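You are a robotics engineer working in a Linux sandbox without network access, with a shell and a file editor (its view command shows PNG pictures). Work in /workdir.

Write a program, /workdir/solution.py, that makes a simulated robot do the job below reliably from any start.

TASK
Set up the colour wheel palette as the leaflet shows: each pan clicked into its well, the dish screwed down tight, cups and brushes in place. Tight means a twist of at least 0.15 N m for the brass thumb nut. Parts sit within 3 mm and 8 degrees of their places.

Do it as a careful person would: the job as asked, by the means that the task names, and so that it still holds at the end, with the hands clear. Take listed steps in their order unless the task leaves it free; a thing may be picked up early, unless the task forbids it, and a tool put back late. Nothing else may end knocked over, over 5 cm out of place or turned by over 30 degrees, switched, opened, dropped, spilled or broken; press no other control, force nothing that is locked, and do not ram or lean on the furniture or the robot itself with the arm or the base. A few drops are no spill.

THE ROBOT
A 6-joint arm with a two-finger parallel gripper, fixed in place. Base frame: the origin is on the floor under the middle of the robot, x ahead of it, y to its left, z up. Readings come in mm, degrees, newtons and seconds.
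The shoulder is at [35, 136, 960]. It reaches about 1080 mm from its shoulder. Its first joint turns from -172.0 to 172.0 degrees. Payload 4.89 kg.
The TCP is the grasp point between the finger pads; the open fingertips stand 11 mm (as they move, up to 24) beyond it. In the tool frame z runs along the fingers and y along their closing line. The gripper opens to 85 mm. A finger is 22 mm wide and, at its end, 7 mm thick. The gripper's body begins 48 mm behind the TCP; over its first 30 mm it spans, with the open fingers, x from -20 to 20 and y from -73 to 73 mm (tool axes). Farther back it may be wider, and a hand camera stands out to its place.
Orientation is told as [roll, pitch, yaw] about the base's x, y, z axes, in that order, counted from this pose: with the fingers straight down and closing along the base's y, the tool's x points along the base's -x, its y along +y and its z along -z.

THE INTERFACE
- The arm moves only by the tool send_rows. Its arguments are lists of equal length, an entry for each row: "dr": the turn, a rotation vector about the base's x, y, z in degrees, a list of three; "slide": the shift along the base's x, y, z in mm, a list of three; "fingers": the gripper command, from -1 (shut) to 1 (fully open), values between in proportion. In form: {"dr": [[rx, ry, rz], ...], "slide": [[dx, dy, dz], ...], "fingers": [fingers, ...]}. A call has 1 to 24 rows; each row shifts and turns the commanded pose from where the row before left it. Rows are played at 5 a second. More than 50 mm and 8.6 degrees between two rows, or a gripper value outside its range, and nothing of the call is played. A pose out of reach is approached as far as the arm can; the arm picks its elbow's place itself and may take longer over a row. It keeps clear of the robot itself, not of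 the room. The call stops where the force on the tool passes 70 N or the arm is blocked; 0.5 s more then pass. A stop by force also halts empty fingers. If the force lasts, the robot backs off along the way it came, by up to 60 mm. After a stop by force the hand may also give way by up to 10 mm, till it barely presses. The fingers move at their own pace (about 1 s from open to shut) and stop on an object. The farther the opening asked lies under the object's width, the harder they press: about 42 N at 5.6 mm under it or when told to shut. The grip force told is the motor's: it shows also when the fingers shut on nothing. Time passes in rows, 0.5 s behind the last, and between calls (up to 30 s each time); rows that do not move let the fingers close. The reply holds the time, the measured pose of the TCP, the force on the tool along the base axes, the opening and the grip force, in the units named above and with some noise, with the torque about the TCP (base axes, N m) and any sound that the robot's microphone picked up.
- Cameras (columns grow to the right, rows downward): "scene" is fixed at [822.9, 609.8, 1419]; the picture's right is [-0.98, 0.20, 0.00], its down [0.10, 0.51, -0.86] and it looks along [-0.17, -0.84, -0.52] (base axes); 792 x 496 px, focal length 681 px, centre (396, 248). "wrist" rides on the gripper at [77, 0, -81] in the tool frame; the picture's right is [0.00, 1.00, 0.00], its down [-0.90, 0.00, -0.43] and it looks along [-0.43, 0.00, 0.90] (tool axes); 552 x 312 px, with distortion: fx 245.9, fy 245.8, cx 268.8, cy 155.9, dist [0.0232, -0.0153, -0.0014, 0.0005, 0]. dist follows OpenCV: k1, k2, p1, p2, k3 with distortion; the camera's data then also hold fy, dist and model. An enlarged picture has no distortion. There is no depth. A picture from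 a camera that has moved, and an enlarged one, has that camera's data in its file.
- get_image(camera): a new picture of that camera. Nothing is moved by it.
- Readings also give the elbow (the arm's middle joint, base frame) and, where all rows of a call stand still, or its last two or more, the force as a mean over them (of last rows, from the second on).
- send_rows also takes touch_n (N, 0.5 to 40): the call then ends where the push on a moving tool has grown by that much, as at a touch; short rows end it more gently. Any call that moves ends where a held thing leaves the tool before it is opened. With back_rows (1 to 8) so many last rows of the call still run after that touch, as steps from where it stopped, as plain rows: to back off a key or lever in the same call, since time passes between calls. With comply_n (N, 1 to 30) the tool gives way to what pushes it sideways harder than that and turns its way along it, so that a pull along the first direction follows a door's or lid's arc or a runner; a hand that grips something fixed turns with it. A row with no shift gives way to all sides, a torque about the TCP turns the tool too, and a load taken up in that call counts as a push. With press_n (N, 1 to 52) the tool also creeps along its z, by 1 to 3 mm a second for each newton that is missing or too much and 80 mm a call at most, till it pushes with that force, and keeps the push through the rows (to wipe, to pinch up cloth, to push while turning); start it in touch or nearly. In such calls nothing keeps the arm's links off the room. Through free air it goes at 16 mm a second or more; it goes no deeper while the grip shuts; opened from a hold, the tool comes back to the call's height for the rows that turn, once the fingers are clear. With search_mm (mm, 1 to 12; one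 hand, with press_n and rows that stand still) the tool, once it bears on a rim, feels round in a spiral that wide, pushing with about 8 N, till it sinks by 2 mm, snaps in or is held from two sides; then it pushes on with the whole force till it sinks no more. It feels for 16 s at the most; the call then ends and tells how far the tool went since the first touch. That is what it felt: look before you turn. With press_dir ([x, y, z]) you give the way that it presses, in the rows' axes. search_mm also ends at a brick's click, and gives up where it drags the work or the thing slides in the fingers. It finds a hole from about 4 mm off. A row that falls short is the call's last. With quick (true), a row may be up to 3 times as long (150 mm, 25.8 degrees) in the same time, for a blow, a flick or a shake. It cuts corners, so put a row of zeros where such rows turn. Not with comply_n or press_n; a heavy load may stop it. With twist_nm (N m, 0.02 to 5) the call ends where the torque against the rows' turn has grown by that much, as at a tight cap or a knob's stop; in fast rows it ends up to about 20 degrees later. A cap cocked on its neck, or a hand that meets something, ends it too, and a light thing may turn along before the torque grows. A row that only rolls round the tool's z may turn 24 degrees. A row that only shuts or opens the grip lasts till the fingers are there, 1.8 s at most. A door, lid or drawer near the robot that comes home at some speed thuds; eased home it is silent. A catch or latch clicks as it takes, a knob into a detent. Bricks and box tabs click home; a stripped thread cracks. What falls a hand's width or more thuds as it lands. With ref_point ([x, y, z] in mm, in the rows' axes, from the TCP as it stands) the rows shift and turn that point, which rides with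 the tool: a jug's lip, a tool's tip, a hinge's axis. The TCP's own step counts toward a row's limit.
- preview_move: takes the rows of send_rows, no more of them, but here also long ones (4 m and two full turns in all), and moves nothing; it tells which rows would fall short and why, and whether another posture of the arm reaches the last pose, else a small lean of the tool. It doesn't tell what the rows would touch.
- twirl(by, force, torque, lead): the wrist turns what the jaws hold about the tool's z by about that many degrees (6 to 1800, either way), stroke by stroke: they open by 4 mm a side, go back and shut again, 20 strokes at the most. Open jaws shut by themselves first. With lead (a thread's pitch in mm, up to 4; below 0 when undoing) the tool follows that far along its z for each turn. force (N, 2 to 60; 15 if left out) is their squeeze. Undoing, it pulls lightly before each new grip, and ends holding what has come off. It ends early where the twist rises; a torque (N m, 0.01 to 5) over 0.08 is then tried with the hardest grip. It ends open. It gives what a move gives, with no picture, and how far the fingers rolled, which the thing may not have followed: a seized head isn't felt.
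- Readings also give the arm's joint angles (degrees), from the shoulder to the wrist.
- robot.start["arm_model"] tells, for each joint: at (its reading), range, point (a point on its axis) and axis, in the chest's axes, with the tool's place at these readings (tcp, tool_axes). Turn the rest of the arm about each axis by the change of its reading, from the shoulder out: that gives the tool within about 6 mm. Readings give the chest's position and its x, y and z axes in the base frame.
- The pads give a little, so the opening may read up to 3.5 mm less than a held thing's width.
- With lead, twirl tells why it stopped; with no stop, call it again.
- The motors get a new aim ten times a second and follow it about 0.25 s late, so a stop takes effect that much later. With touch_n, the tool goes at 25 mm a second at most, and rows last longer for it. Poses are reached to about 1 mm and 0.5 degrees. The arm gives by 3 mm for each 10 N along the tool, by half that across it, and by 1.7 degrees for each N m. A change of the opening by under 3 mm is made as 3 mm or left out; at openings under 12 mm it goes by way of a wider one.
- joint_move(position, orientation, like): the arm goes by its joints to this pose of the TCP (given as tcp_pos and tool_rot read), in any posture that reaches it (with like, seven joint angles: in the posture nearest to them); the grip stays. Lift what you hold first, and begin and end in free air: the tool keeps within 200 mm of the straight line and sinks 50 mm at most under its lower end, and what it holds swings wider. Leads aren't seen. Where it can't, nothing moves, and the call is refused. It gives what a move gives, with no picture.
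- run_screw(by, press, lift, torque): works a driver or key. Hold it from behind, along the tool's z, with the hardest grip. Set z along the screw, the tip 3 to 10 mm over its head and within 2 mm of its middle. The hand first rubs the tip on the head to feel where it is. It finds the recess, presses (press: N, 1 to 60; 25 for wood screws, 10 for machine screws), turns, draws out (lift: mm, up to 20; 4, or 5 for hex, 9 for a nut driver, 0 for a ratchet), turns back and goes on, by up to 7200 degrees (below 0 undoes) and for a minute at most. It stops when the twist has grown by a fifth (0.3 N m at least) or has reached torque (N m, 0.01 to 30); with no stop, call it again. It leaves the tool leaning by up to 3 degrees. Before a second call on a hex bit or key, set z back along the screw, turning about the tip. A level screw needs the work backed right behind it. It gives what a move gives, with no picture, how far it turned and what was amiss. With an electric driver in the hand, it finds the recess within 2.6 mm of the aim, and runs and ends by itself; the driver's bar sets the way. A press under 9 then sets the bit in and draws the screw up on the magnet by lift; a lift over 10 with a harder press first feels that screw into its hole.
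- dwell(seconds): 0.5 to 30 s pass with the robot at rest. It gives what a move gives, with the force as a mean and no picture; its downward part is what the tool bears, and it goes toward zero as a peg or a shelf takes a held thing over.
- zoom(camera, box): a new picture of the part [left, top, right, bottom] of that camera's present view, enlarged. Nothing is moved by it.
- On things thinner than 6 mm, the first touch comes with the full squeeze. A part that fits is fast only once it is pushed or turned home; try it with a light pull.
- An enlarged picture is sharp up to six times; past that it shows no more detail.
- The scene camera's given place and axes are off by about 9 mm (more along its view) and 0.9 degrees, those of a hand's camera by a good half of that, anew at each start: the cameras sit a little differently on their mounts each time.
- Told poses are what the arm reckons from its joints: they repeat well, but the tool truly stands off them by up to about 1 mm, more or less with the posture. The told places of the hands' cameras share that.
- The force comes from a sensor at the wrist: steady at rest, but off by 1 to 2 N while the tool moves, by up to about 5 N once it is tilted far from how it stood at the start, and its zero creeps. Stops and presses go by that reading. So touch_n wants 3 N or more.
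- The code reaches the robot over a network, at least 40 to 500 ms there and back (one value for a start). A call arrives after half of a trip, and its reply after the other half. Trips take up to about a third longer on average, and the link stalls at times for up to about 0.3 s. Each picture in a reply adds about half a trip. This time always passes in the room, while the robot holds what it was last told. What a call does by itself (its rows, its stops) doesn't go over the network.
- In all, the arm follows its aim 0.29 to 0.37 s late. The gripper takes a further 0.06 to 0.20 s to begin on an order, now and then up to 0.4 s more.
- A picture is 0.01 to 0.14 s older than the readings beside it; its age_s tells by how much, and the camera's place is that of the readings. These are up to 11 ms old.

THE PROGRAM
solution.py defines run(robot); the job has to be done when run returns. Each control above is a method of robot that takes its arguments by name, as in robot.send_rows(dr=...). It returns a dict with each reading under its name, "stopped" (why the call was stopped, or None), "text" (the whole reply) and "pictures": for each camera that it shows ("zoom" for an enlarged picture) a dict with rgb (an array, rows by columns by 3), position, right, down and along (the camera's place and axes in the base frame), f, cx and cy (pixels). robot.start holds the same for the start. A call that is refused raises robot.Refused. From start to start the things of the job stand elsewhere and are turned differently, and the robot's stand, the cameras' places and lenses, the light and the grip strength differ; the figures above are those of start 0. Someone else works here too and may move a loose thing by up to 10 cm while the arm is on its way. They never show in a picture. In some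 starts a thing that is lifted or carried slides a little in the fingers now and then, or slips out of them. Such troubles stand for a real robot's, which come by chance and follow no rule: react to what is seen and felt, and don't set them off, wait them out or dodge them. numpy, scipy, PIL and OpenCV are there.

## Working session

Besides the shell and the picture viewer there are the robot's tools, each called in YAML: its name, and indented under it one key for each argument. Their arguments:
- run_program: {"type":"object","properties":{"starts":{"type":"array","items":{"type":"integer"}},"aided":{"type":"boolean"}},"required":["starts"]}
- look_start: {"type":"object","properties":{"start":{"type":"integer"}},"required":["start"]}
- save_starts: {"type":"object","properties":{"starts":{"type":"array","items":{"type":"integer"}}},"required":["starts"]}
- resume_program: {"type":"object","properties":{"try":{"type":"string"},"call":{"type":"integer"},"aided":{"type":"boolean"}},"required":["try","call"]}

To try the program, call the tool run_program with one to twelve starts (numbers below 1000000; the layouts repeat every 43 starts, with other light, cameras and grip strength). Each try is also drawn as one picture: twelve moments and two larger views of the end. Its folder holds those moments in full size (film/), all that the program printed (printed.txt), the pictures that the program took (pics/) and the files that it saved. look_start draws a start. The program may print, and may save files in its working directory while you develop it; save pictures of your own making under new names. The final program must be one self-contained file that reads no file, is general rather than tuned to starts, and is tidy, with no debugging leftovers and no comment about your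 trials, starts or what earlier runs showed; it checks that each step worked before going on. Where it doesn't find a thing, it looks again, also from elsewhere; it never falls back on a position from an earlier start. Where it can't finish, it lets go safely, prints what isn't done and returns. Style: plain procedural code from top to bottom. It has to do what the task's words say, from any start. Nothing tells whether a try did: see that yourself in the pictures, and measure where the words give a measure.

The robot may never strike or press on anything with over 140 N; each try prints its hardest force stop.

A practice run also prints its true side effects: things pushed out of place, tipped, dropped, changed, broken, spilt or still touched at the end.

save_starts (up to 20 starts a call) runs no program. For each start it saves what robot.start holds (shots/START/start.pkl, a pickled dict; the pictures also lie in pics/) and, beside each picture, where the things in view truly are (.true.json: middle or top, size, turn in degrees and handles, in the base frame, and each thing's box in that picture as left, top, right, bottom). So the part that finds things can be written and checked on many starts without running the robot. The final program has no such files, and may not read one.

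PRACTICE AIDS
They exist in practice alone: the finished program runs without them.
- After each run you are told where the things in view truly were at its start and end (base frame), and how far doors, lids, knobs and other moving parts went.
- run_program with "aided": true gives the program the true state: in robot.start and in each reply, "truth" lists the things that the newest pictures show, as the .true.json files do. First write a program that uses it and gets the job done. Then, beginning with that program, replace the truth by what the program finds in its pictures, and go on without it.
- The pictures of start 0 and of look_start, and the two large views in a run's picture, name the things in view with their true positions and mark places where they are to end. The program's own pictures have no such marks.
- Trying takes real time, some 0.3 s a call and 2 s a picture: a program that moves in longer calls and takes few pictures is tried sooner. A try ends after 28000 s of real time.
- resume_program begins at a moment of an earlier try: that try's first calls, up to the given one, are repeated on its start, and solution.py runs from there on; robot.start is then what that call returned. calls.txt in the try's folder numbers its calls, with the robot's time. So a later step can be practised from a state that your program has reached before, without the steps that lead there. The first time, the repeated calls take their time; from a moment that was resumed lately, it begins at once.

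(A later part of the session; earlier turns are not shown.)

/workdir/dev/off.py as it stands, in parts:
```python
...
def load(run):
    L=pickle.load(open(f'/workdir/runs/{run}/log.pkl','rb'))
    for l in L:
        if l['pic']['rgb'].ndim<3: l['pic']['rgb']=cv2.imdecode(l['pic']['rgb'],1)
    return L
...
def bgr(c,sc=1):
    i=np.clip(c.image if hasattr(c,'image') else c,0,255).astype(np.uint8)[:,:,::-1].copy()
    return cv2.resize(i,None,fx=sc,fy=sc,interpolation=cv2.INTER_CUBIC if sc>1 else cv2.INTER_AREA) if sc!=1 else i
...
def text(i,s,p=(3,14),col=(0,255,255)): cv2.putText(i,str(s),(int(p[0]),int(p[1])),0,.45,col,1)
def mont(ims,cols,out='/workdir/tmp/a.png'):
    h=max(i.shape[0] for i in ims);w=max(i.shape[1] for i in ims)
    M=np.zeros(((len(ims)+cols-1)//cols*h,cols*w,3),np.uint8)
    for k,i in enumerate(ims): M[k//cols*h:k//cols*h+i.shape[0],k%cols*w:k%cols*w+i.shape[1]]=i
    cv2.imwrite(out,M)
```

```bash
cd /workdir; ls; ls dev tmp runs; wc -l dev/*.py; cat dev/p1.py
```

```text
dev
pics
runs
shots
solution.py
start0
tmp
dev:
base0.py
dbg.py
e0.py
e1.py
e2.py
off.py
p1.py
v0.py

runs:
002_start1
004_start0
005_start7
006_start7
007_start7
008_start0
008_start7
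008_start9
009_start7

tmp:
a.png
b.png
c.png
cal7.npy
m0.png
m1.png
m2.png
ml.py
mo.py
mont.py
t1.py
t2.py
t3.py
t4.py
t5.py
t6.py
t7.py
t8.py
t9.py
   55 dev/base0.py
   13 dev/dbg.py
   11 dev/e0.py
   27 dev/e1.py
   17 dev/e2.py
   26 dev/off.py
  355 dev/p1.py
   36 dev/v0.py
  540 total
"""Set up the colour wheel palette: pans, dish, thumb nut, cups and brushes.

Lengths are in mm and angles in degrees. The kit's frame has its origin under
the middle of the block, x towards the cup wells and y towards the leaflet.
"""
from types import SimpleNamespace

import cv2
import numpy as np
from scipy.optimize import least_squares, linear_sum_assignment
from scipy.spatial.transform import Rotation

# The kit and the station, in the kit's frame.
TABLE_Z, BOARD_Z, BLOCK_Z, WELL_Z, HOLDER_Z = 740., 749., 777., 771., 799.
BOARD = (-365., 365., -130., 155.)
BLOCK = (-142., 142., -102., 102.)
HOLDER = (56., 132., 57., 83.)
STUD = np.array([-40., 0.])
WHEEL_RADIUS = 75.

# The arm and the hand.
UP = np.array([0., 0., 1.])
FINGERS_DOWN = np.diag([-1., 1., -1.])
WRIST_TO_TCP, WRIST_LINK, WRIST_SIDE, ARM_REACH = 242., 100., 134., 811.
CAMERA_PLACE = np.array([77., 0., -80.7])
CAMERA_AXES = np.array([[0., -.9028, -.4301], [1., 0., 0.], [0., -.4301, .9028]])
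TRAVEL_Z = 880.

arm = SimpleNamespace()
kit = SimpleNamespace()


class Trouble(Exception):
    """A step can't be carried on as planned."""


# ---------------------------------------------------------------- geometry

def unit(v):
    return v / np.linalg.norm(v, axis=-1, keepdims=True)


def turn(vector):
    """Rotation matrix of a rotation vector."""
    return Rotation.from_rotvec(np.array(vector, float), degrees=True).as_matrix()


def turn_of(matrix):
    """Rotation vector of a rotation matrix."""
    return Rotation.from_matrix(matrix).as_rotvec(degrees=True)


def angle_between(a, b):
    return np.degrees(np.arctan2(np.linalg.norm(np.cross(a, b)), np.dot(a, b)))


def swing(a, b):
    """The shortest rotation that takes direction a to direction b."""
    axis = np.cross(a, b)
    if np.linalg.norm(axis) < 1e-9:
        axis = np.cross(a, [.6, .8, 0.])
    return turn(unit(axis) * angle_between(a, b))


def wrap(angle):
    return (angle + 180.) % 360. - 180.


def level(angle):
    """The level unit vector with this bearing."""
    return np.array([np.cos(np.radians(angle)), np.sin(np.radians(angle)), 0.])


def bearing(v):
    return np.degrees(np.arctan2(v[1], v[0]))


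def gap(a, b):
    """Level distance between two points."""
    return np.hypot(a[0] - b[0], a[1] - b[1])


def from_kit(x, y, z):
    return kit.origin + turn(UP * kit.yaw) @ np.array([x, y, z], float)


def to_kit(points):
    return (np.asarray(points, float) - kit.origin) @ turn(UP * kit.yaw)


def box_distance(points, box):
    """Signed level distance of kit-frame points from a box (x0, x1, y0, y1)."""
    dx = np.maximum(box[0] - points[..., 0], points[..., 0] - box[1])
    dy = np.maximum(box[2] - points[..., 1], points[..., 1] - box[3])
    return np.hypot(np.maximum(dx, 0), np.maximum(dy, 0)) + np.minimum(np.maximum(dx, dy), 0)


# ------------------------------------------------------------------ motion

def hand_axes(heading, tilt=0.):
    """Tool axes with the camera looking along heading and the fingers tilted that way."""
    return turn(UP * heading) @ turn([0., -tilt, 0.]) @ FINGERS_DOWN


def hand_pose():
    reading = arm.reading
    axes = Rotation.from_euler('xyz', reading['tool_rot'], degrees=True).as_matrix()
    return np.array(reading['tcp_pos']) + arm.offset, axes @ FINGERS_DOWN


def posture(place, axes):
    """Shoulder-to-wrist distance and the last joint's angle for a tool pose."""
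    wrist = place - WRIST_TO_TCP * axes[:, 2] - arm.shoulder
    first = bearing(wrist) - np.degrees(np.arcsin(min(1., WRIST_SIDE / np.hypot(*wrist[:2]))))
    side = level(first + 90.)
    outward = unit(np.cross(axes[:, 2], side))
    stretch = np.linalg.norm(wrist - WRIST_LINK * outward - WRIST_SIDE * side)
    roll = np.degrees(np.arctan2(outward @ axes[:, 1], -outward @ axes[:, 0]))
    return stretch, roll


def reachable(place, axes):
    stretch, roll = posture(place, axes)
    return 230. < stretch < ARM_REACH and abs(roll) < 168.


def send(turns, slides, **options):
    """Play rows, and tell why they were stopped, if they were."""
    for i in range(0, len(turns), 24):
        part = slice(i, i + 24)
        arm.reading = arm.robot.send_rows(
            dr=np.array(turns[part], float).tolist(), slide=np.array(slides[part], float).tolist(),
            fingers=[arm.fingers] * len(turns[part]), **options)
        if arm.reading['stopped']:
            dbg('STOP', arm.reading['stopped'], arm.reading['tcp_pos'])  #dbg
            break
    return arm.reading['stopped']


def path_to(place, axes, step):
    """Poses along a straight line, rolling the way that the last joint allows."""
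    ends = []
    for p, r in (hand_pose(), (place, axes)):
        lean = swing(-UP, r[:, 2])
        heading = bearing(-(lean.T @ r)[:, 0])
        ahead = bearing(p - arm.shoulder) - posture(p, r)[1]
        ends.append(np.r_[p, turn_of(lean), ahead + wrap(heading - ahead)])
    change = ends[1] - ends[0]
    count = int(max(np.linalg.norm(change[:3]) / step, np.linalg.norm(change[3:]) / 7.5)) + 1
    between = np.linspace(ends[0], ends[1], count + 1)
    return [(b[:3], turn(b[3:6]) @ hand_axes(b[6])) for b in between]


def move(place, axes=None, step=40., rest=0, **options):
    """Go straight to a pose, and tell why the move was stopped, if it was."""
    poses = path_to(np.array(place, float), hand_pose()[1] if axes is None else axes, step)
    turns = [turn_of(b[1] @ a[1].T) for a, b in zip(poses, poses[1:])]
    slides = [b[0] - a[0] for a, b in zip(poses, poses[1:])]
    return send(turns + [np.zeros(3)] * rest, slides + [np.zeros(3)] * rest, **options)


def shift(vector, step=40., rest=0, **options):
    """Shift the commanded pose, and tell why the move was stopped, if it was."""
    count = int(np.linalg.norm(vector) / step) + 1
    slides = [np.array(vector, float) / count] * count + [np.zeros(3)] * rest
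    return send(np.zeros((len(slides), 3)), slides, **options)


def settle(place, axes, tolerance=.35):
    """Make up for what the joints' friction leaves of a move."""
    for _ in range(4):
        now, now_axes = hand_pose()
        if np.linalg.norm(place - now) < tolerance and np.linalg.norm(turn_of(axes @ now_axes.T)) < .35:
            return
        move(place, axes, rest=1)


def set_opening(width):
    arm.fingers = float(np.clip(width / 42.5 - 1., -1., 1.))
    send(np.zeros((1, 3)), np.zeros((1, 3)))
    return arm.reading['width']


def fingertip(width):
    """How far the fingertips stand beyond the TCP at this opening."""
    return 24. - 57.15 * (.995 - np.sqrt(1. - (width / 114.3 - .1) ** 2))


# ----------------------------------------------------------------- cameras

def camera_of(picture, correction=np.zeros(6)):
    """A pinhole camera with its picture; correction is a shift and a turn in its own axes."""
    told = Rotation.from_matrix(np.array([picture[k] for k in ('right', 'down', 'along')]).T).as_matrix()
    return SimpleNamespace(
        place=picture['position'] + told @ correction[:3], axes=told @ turn(correction[3:]),
        f=picture['f'], centre=np.array([picture['cx'], picture['cy']]) - .5,
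        image=picture['rgb'].astype(np.float32), picture=picture)


def project(camera, points):
    local = (np.asarray(points, float) - camera.place) @ camera.axes
    return camera.centre + camera.f * local[..., :2] / np.maximum(local[..., 2:], 1.)


def rays(camera, pixels):
    flat = (np.asarray(pixels, float) - camera.centre) / camera.f
    return unit(np.concatenate([flat, np.ones_like(flat[..., :1])], -1) @ camera.axes.T)


def on_plane(camera, pixels, point, normal=UP):
    """Where the pixels' rays meet a plane."""
    directions = rays(camera, pixels)
    return camera.place + directions * ((point - camera.place) @ normal / (directions @ normal))[..., None]


def sample(image, pixels):
    """Picture values at a grid of pixels; NaN outside the picture."""
    pixels = pixels.astype(np.float32)
    return cv2.remap(image, pixels[..., 0], pixels[..., 1], cv2.INTER_LINEAR,
                     borderMode=cv2.BORDER_CONSTANT, borderValue=(np.nan,) * 4)


def wrist_camera(place, axes):
    """The whole view of the wrist camera at a tool pose, without a picture."""
    lens = arm.robot.start['pictures']['wrist']
    told = axes @ CAMERA_AXES
    return SimpleNamespace(
        place=place + axes @ CAMERA_PLACE + told @ arm.correction[:3], axes=told @ turn(arm.correction[3:]),
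        f=lens['f'], centre=np.array([lens['cx'], lens['cy']]), size=np.array(lens['rgb'].shape[1::-1]))


def snap(point=None, span=None, pixel=None, zoom=1.):
    """An enlarged wrist picture, round a pixel, or span high round a point."""
    view = wrist_camera(*hand_pose())
    if point is not None:
        pixel = project(view, point)
        depth = (point - view.place) @ view.axes[:, 2]
        zoom = np.clip(view.size[1] * depth / (view.f * span), 1., 6.)
    half = view.size / zoom / 2
    middle = np.clip(view.size / 2 if pixel is None else pixel, half, view.size - half)
    box = [int(round(v)) for v in (*(middle - half), *(middle + half))]
    picture = arm.robot.zoom(camera='wrist', box=box)['pictures']['zoom']
    dbg_pic(picture)  #dbg
    told = camera_of(picture)
    offset = told.place - told.axes @ CAMERA_AXES.T @ CAMERA_PLACE - arm.reading['tcp_pos']
    if np.linalg.norm(offset) < 2.:
        arm.offset = offset
    return camera_of(picture, arm.correction)


def warmth(image):
    """Red over blue: about 0 for the table, 0.6 for the board and 1 for the block."""
    return np.log((image[..., 0] + 4.) / (image[..., 2] + 4.))


def peaks(strength, positions):
    """Position and height of the highest peak in each row; height 0 where there is none."""
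    usable = np.isfinite(strength).all(1)
    strength = np.nan_to_num(strength)
    at = strength.argmax(1)
    usable &= (at > 0) & (at < strength.shape[1] - 1)
    height = strength.max(1)
    near = abs(np.arange(strength.shape[1]) - at[:, None]) <= 6
    weight = np.maximum(strength - .5 * height[:, None], 0.) * near + 1e-9 * near
    return (weight * positions).sum(1) / weight.sum(1), height * usable


# --------------------------------------------------------------- the block

def match_plan(camera, z, middle, half, step, yaws, plan):
    """Best fit of a plan of warmth, plan(kit points) -> (values, mask), to a picture."""
    grid = np.arange(-half, half, step)
    points = np.stack(np.meshgrid(grid + middle[0], grid + middle[1], [z]), -1)[:, :, 0]
    warm = np.clip(warmth(cv2.GaussianBlur(camera.image, (0, 0), 1.)), -.3, 1.3)
    top = np.nan_to_num(sample(warm, project(camera, points)))
    reach = np.arange(-70, 71) * step
    patch = np.stack(np.meshgrid(reach, reach, [0.]), -1)[:, :, 0]
    best = (-1., None, None)
    for yaw in yaws:
        values, mask = plan(patch @ turn(UP * yaw))
        values = (values - values[mask].mean()) * mask
        fit, total, squares = (cv2.filter2D(a, -1, k.astype(np.float32), borderType=cv2.BORDER_CONSTANT)
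                               for a, k in ((top, values), (top, mask), (top * top, mask)))
        spread = np.maximum(squares - total ** 2 / mask.sum(), 0.) + .005 * mask.sum()
        score = fit / np.sqrt(spread * (values ** 2).sum())
        score[points @ level(yaw + 90.) < 200.] = -1.
        at = np.unravel_index(score.argmax(), score.shape)
        if score[at] > best[0]:
            best = (score[at], points[at] * [1., 1., 0.], yaw)
    return best


def station_plan(points):
    values = .6 * (box_distance(points, BOARD) < 0) + .4 * (box_distance(points, BLOCK) < 5)
    return values, box_distance(points, (-410., 410., -200., 175.)) < 0


def block_plan(points):
    return 1. * (box_distance(points, BLOCK) < 0), abs(box_distance(points, BLOCK)) < 22.


def outline_edges(camera, search):
    """Pixels on the four sides of the block's top, and for each the number of its side."""
    pixels, sides = [], []
    across = np.linspace(-search, search, int(search * 8) + 1)
    eye = to_kit(camera.place)
    for side, limit in enumerate(BLOCK):
        axis = side // 2
        if eye[axis] * np.sign(limit) > abs(limit):
            continue
        local = np.full((60, len(across), 3), BLOCK_Z)
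        local[..., axis] = limit + across
        local[..., 1 - axis] = np.linspace(-1, 1, 60)[:, None] * (BLOCK[3 - 2 * axis] - 24.)
        world = local @ turn(UP * kit.yaw).T + kit.origin
        strip = sample(cv2.GaussianBlur(camera.image, (0, 0), .7), project(camera, world))
        at, height = peaks(np.linalg.norm(np.gradient(strip, axis=1), axis=2), across)
        inside = strip[:, 0 if limit > 0 else -1]
        good = (height > 1.) & (warmth(inside) > .45)
        local = local[:, 0]
        local[:, axis] = limit + at
        pixels.append(project(camera, local[good] @ turn(UP * kit.yaw).T + kit.origin))
        sides.append(np.full(good.sum(), side))
    return np.concatenate(pixels), np.concatenate(sides)


def fit_block(pictures, calibrate):
    """Fit the block's pose, and on request the camera's mounting, to the block's outline."""
    for search in (10., 5., 2.):
        edges = [outline_edges(camera_of(p, arm.correction), search) for p in pictures]
        cameras = [camera_of(p) for p in pictures]

        def misses(x):
            out = []
            for told, (pixels, sides) in zip(cameras, edges):
                camera = SimpleNamespace(place=told.place + told.axes @ x[4:7], axes=told.axes @ turn(x[7:]),
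                                         f=told.f, centre=told.centre)
                local = (on_plane(camera, pixels, UP * (BLOCK_Z + x[2])) - x[:3]) @ turn(UP * x[3])
                out.append(local[np.arange(len(sides)), sides // 2] - np.array(BLOCK)[sides])
            return np.concatenate(out)

        guess = np.r_[kit.origin, kit.yaw, arm.correction]
        free = np.arange(10) if calibrate else np.array([0, 1, 3])

        def fill(values):
            x = guess.copy()
            x[free] = values
            return x

        fit = least_squares(lambda v: misses(fill(v)), guess[free], loss='cauchy', f_scale=search / 8.)
        x = fill(fit.x)
        kit.origin, kit.yaw, arm.correction = x[:3], x[3], x[4:]
    sides = np.concatenate([s for _, s in edges])
    close = abs(fit.fun) < .8
    dbg('block', x.round(2), 'inl', close.sum(), len(close), 'rms', fit.fun[close].std().round(3))  #dbg
    return close.mean() > .6 and min((close & (sides // 2 == axis)).sum() for axis in (0, 1)) > 20
```

```bash
cd /workdir; cat dev/dbg.py dev/e0.py dev/e1.py dev/e2.py dev/off.py; cat tmp/t7.py; cat tmp/mo.py tmp/ml.py
```

```text
import pickle as _pk, time as _tm
_LOG=[]; _T0=_tm.time()
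def dbg(*a):
    print('[%d %.0f]'%(len(_LOG),arm.reading['t']),*a)
def dbg_pic(p):
    import inspect
    tag='/'.join(f.function for f in inspect.stack(0)[2:5])
    _LOG.append(dict(tag=tag,pic=p,r={k:arm.reading[k] for k in ('t','tcp_pos','tool_rot','width')},corr=arm.correction.copy(),kit=(getattr(kit,'origin',None),getattr(kit,'yaw',None))))
def dbg_save():
    L=[]
    for l in _LOG:
        p=dict(l['pic']); p['rgb']=cv2.imencode('.png',p['rgb'])[1]; L.append(dict(l,pic=p))
    _pk.dump(L,open('log.pkl','wb')); print('real',round(_tm.time()-_T0))
def brief(tag=''):
    r=arm.reading; dbg(tag,' | '.join(l for l in r['text'].split('\n') if not l.startswith(('joint','elbow','chest','t:'))))
def boot(robot):
    arm.robot=robot; arm.reading=robot.start; arm.offset=np.zeros(3); arm.correction=np.zeros(6); arm.fingers=1.
    arm.shoulder=np.array(robot.start['chest position'])+robot.start['arm_model']['point'][0]
def scene(P,k=5):
    c=camera_of(arm.robot.start['pictures']['scene']); u,v=project(c,P); a,b=396/k,248/k
    u=np.clip(u,a,792-a);v=np.clip(v,b,496-b)
    dbg_pic(arm.robot.zoom(camera='scene',box=[int(u-a),int(v-b),int(u+a),int(v+b)])['pictures']['zoom'])
def go(p,R=None):
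    R=hand_pose()[1] if R is None else R; p=np.array(p,float); move(p,R); settle(p,R)
def eye_pose(eye, heading, tilt):
    axes = hand_axes(heading, tilt)
    return eye - axes @ CAMERA_PLACE, axes
def run(robot):
    arm.robot=robot; arm.reading=robot.start; arm.offset=np.zeros(3); arm.correction=np.zeros(6); arm.fingers=1.
    arm.shoulder=np.array(robot.start['chest position'])+robot.start['arm_model']['point'][0]
    sc,kit.origin,kit.yaw=match_plan(camera_of(robot.start['pictures']['scene']),758.,[0,0],1500.,6.,range(-180,180,3),station_plan)
    dbg(sc,kit.origin,kit.yaw, posture(*hand_pose()), robot.start['joint angles'])
    p,R=hand_pose(); move([p[0],p[1],920.])
    def view(x,y,z,h,t):
        for k in range(30):
            p,R=eye_pose(from_kit(x,y,z)-k*10*unit((from_kit(x,y,z)-arm.shoulder)*[1,1,0]),kit.yaw+90+h,t)
            if reachable(p,R): break
        move(p,R,rest=2); dbg('view',k,np.round(posture(*hand_pose()),1),arm.reading['joint angles'],(hand_pose()[0]-p).round(1))
    view(0,-70,1010,0,-15)
    c=snap()
    sc,kit.origin,kit.yaw=match_plan(c,BLOCK_Z,kit.origin,260.,2.5,kit.yaw+np.arange(-6,6.1,1.),block_plan)
    dbg(sc,kit.origin,kit.yaw)
    pics=[]
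    for x,y,z,h,t in ((0,-70,1000,0,-15),(20,-80,930,0,0),(-110,-30,950,-80,0),(-60,60,960,-130,-5),(60,60,960,160,0),(110,-30,950,80,0),(40,-40,930,30,-20)):
        view(x,y,z,h,t)
        pics.append(snap().picture)
    print(fit_block(pics,True))
    for x,y in ((270,-260),(270,-20),(0,-20),(-280,-60),(-280,-320),(0,-320)):
        view(x,y,1000,0,0)
        for u,v in ((150,85),(402,85),(150,227),(402,227)): snap(pixel=np.array([u,v]),zoom=1.8)
    dbg_save()
def run(robot):
    boot(robot); arm.correction=np.array([6.6,.85,-6.15,.52,-.15,.11]); kit.origin=np.array([594.7,240.,0]);kit.yaw=-90.05
    go([500,0,900])
    n=unit(np.array([.2,0,1])); R=swing(-UP,-n)@hand_axes(0); c=np.array([763.3,-126,767.]); g=c+R[:,1]*41.5+n*(24-9)
    set_opening(18); go(g+n*70,R); snap(zoom=1.2); go(g+n*15,R); move(g,R,touch_n=6); settle(g,R); brief('at dish'); set_opening(0); brief('grip'); snap(zoom=1.3)
    move(g+UP*90,R); snap(zoom=1.3); scene(hand_pose()[0]-UP*20)
    R=hand_axes(0); s=from_kit(-40,0,0); t=s+R[:,1]*41.5
    go(t+UP*(794.5+20+15+30),R); snap(zoom=1.3); go(t+UP*(794.5+20+15+4),R); snap(zoom=1.3); scene(hand_pose()[0]-UP*20)
    shift([0,0,-26],touch_n=4); brief('dish down'); snap(zoom=1.3); set_opening(16); shift([0,0,60]); snap(zoom=1.3); scene(s+UP*790)
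    set_opening(42); nut=np.array([710.6,43.7,776.]); g=nut+UP*(23.6-11)
    move(np.r_[g[:2],880]); go(g+UP*60,R); snap(nut,60); go(g+UP*15,R); move(g,R,touch_n=6); settle(g,R); set_opening(0); brief('nut'); snap(zoom=2,pixel=np.array([276,200]))
    move(g+UP*80); go(s+UP*(794.5+27+12.6+30),R); snap(zoom=2,pixel=np.array([276,200])); go(s+UP*(794.5+27+12.6+3),R); snap(zoom=2,pixel=np.array([276,200]))
    shift([0,0,-15],touch_n=4); brief('nut on'); snap(zoom=2,pixel=np.array([276,200])); scene(s+UP*800)
    for k in range(4):
        arm.reading=robot.twirl(by=1080,force=20,torque=.25,lead=1.25); brief('twirl'); snap(zoom=2,pixel=np.array([276,200]))
    arm.fingers=0; shift([0,0,60]);  scene(s+UP*800)
    dbg_save()
import sys,pickle,glob
src=''.join(open(f).read() for f in sorted(glob.glob('/workdir/dev/p[0-9].py')))
exec(compile(src,'sol','exec'))
def dbg(*a): print(*a)
def dbg_pic(p): pass
np.set_printoptions(suppress=True,linewidth=170,precision=3)
def load(run):
    L=pickle.load(open(f'/workdir/runs/{run}/log.pkl','rb'))
    for l in L:
        if l['pic']['rgb'].ndim<3: l['pic']['rgb']=cv2.imdecode(l['pic']['rgb'],1)
    return L
def setup(l,start=0):
    arm.correction=l['corr'].copy(); kit.origin,kit.yaw=l['kit']; arm.shoulder=np.array([60,0,960.]); arm.offset=np.zeros(3); arm.reading=l['r']
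    arm.robot=SimpleNamespace(start=pickle.load(open('/workdir/shots/0/start.pkl','rb')))
def bgr(c,sc=1):
    i=np.clip(c.image if hasattr(c,'image') else c,0,255).astype(np.uint8)[:,:,::-1].copy()
    return cv2.resize(i,None,fx=sc,fy=sc,interpolation=cv2.INTER_CUBIC if sc>1 else cv2.INTER_AREA) if sc!=1 else i
def dots(i,px,col=(0,255,0),sc=1,r=1):
    for u,v in np.reshape(px,(-1,2)):
        if np.isfinite(u+v) and abs(u)+abs(v)<1e5: cv2.circle(i,(int(((u+.5)*sc-.5)*16),int(((v+.5)*sc-.5)*16)),int(r*16),col,-1,cv2.LINE_AA,4)
def text(i,s,p=(3,14),col=(0,255,255)): cv2.putText(i,str(s),(int(p[0]),int(p[1])),0,.45,col,1)
def mont(ims,cols,out='/workdir/tmp/a.png'):
    h=max(i.shape[0] for i in ims);w=max(i.shape[1] for i in ims)
    M=np.zeros(((len(ims)+cols-1)//cols*h,cols*w,3),np.uint8)
    for k,i in enumerate(ims): M[k//cols*h:k//cols*h+i.shape[0],k%cols*w:k%cols*w+i.shape[1]]=i
    cv2.imwrite(out,M)
exec(open('dev/off.py').read())
from scipy.ndimage import gaussian_filter1d as g1
def edges(camera, search, mode):
    pixels, sides = [], []
    across = np.arange(-search-3, search+3.01, .25)
    for side, limit in enumerate(BLOCK):
        axis = side // 2
        local = np.full((300, len(across), 3), BLOCK_Z)
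        local[..., axis] = limit + across
        local[..., 1 - axis] = np.linspace(-1, 1, 300)[:, None] * (BLOCK[3 - 2 * axis] - 24.)
        world = local @ turn(UP * kit.yaw).T + kit.origin
        strip = sample(camera.image, project(camera, world)).reshape(30,10,-1,3).mean(1)
        local=local.reshape(30,10,-1,3).mean(1)
        if mode==0: st=np.linalg.norm(g1(strip,2,axis=1,order=1),axis=2)
        if mode==1:
            ch=strip/strip.sum(2,keepdims=True); st=np.linalg.norm(g1(ch,2,axis=1,order=1),axis=2)*300
        if mode==2: st=np.linalg.norm(g1(strip,2,axis=1,order=1)-g1(strip,6,axis=1,order=1),axis=2)*2
        if mode==3:
            d=g1(strip,2,axis=1,order=1); u=unit(strip); par=(d*u).sum(2,keepdims=True); st=np.linalg.norm(d-par*u*.75,axis=2)*2
        if mode==4:
            d=g1(strip,2,axis=1,order=1); u=unit(strip); par=(d*u).sum(2,keepdims=True); st=np.linalg.norm(d-par*u,axis=2)*3
        at, height = peaks(st[:,12:-12], across[12:-12])
        inside = strip[:, 0 if limit > 0 else -1]
        good = (height > .5) & (warmth(inside) > .45)
        local = local[:, 0]
        local[:, axis] = limit + at
        pixels.append(project(camera, local[good] @ turn(UP * kit.yaw).T + kit.origin))
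        sides.append(np.full(good.sum(), side))
    return np.concatenate(pixels), np.concatenate(sides)
for run in ('008_start0','008_start9','008_start7'):
  L=load(run); setup(L[9])
  for mode in range(5):
    E=[edges(camera_of(l['pic'],arm.correction),5,mode) for l in L[1:8]]
    free=[0,1,3,4,5,6,7,8,9]
    g=np.r_[kit.origin[:2],0,kit.yaw,arm.correction,142,102,0,0,0,0,0]
    def fill(v): x=g.copy();x[free]=v;return x
    def res(v,sp=False):
        x=fill(v);out=[]
        for l,(px,s) in zip(L[1:8],E):
            c=camera_of(l['pic'],x[4:10])
            loc=(on_plane(c,px,UP*(BLOCK_Z+x[2]))-x[:3])@turn(UP*x[3])
            out.append(loc[np.arange(len(s)),s//2]-np.array([-x[10],x[10],-x[11],x[11]])[s])
        return np.concatenate(out)
    f=least_squares(res,g[free],loss='cauchy',f_scale=.3); print(mode,fill(f.x)[:10].round(2),len(f.fun),np.median(abs(f.fun)).round(3),(abs(f.fun)<.5).mean().round(2))
import sys,numpy as np,cv2
# usage: mo.py out cols scale files...
out,cols,sc=sys.argv[1],int(sys.argv[2]),float(sys.argv[3])
ims=[]
for f in sys.argv[4:]:
    i=cv2.imread(f)
    if sc!=1: i=cv2.resize(i,None,fx=sc,fy=sc,interpolation=cv2.INTER_AREA if sc<1 else cv2.INTER_CUBIC)
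    cv2.putText(i,f.split('/')[-1][:-4],(3,14),0,0.45,(0,255,255),1)
    ims.append(i)
h=max(i.shape[0] for i in ims);w=max(i.shape[1] for i in ims)
rows=(len(ims)+cols-1)//cols
M=np.zeros((rows*h,cols*w,3),np.uint8)
for k,i in enumerate(ims): M[k//cols*h:k//cols*h+i.shape[0],k%cols*w:k%cols*w+i.shape[1]]=i
cv2.imwrite(out,M)
import sys,pickle,numpy as np,cv2
# usage: ml.py out cols scale log tag [from to]
out,cols,sc=sys.argv[1],int(sys.argv[2]),float(sys.argv[3])
L=pickle.load(open(sys.argv[4],'rb'))
ims=[]
sel=[(k,l) for k,l in enumerate(L) if l['tag'].startswith(sys.argv[5])]
if len(sys.argv)>6: sel=sel[int(sys.argv[6]):int(sys.argv[7])]
for k,l in sel:
    i=l['pic']['rgb'][:,:,::-1].copy()
    if sc!=1: i=cv2.resize(i,None,fx=sc,fy=sc,interpolation=cv2.INTER_AREA if sc<1 else cv2.INTER_CUBIC)
    cv2.putText(i,f"{k} {l['tag']}",(3,14),0,0.45,(0,255,255),1)
    ims.append(i)
h=max(i.shape[0] for i in ims);w=max(i.shape[1] for i in ims)
rows=(len(ims)+cols-1)//cols
M=np.zeros((rows*h,cols*w,3),np.uint8)
for k,i in enumerate(ims): M[k//cols*h:k//cols*h+i.shape[0],k%cols*w:k%cols*w+i.shape[1]]=i
cv2.imwrite(out,M)
```

```bash
cd /workdir; cat > tmp/vl.py <<'E'
import sys
exec(open('/workdir/dev/off.py').read())
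# usage: vl.py run cols scale idx...   (idx: a:b or n or tag)
L=load(sys.argv[1]); cols=int(sys.argv[2]); sc=float(sys.argv[3]); idx=[]
for a in sys.argv[4:]:
    if ':' in a: idx+=list(range(len(L)))[slice(*[int(v) if v else None for v in a.split(':')])]
    elif a.lstrip('-').isdigit(): idx.append(int(a)%len(L))
    else: idx+=[k for k,l in enumerate(L) if a in l['tag']]
ims=[]
for k in idx:
    i=bgr(L[k]['pic']['rgb'],sc); text(i,f"{k} {L[k]['tag']}"); ims.append(i)
mont(ims,cols); print(len(L),idx)
E
python3 tmp/vl.py 009_start7 4 0.62 0:
```

```text
21 [0, 1, 2, 3, 4, 5, 6, 7, 8, 9, 10, 11, 12, 13, 14, 15, 16, 17, 18, 19, 20]
```

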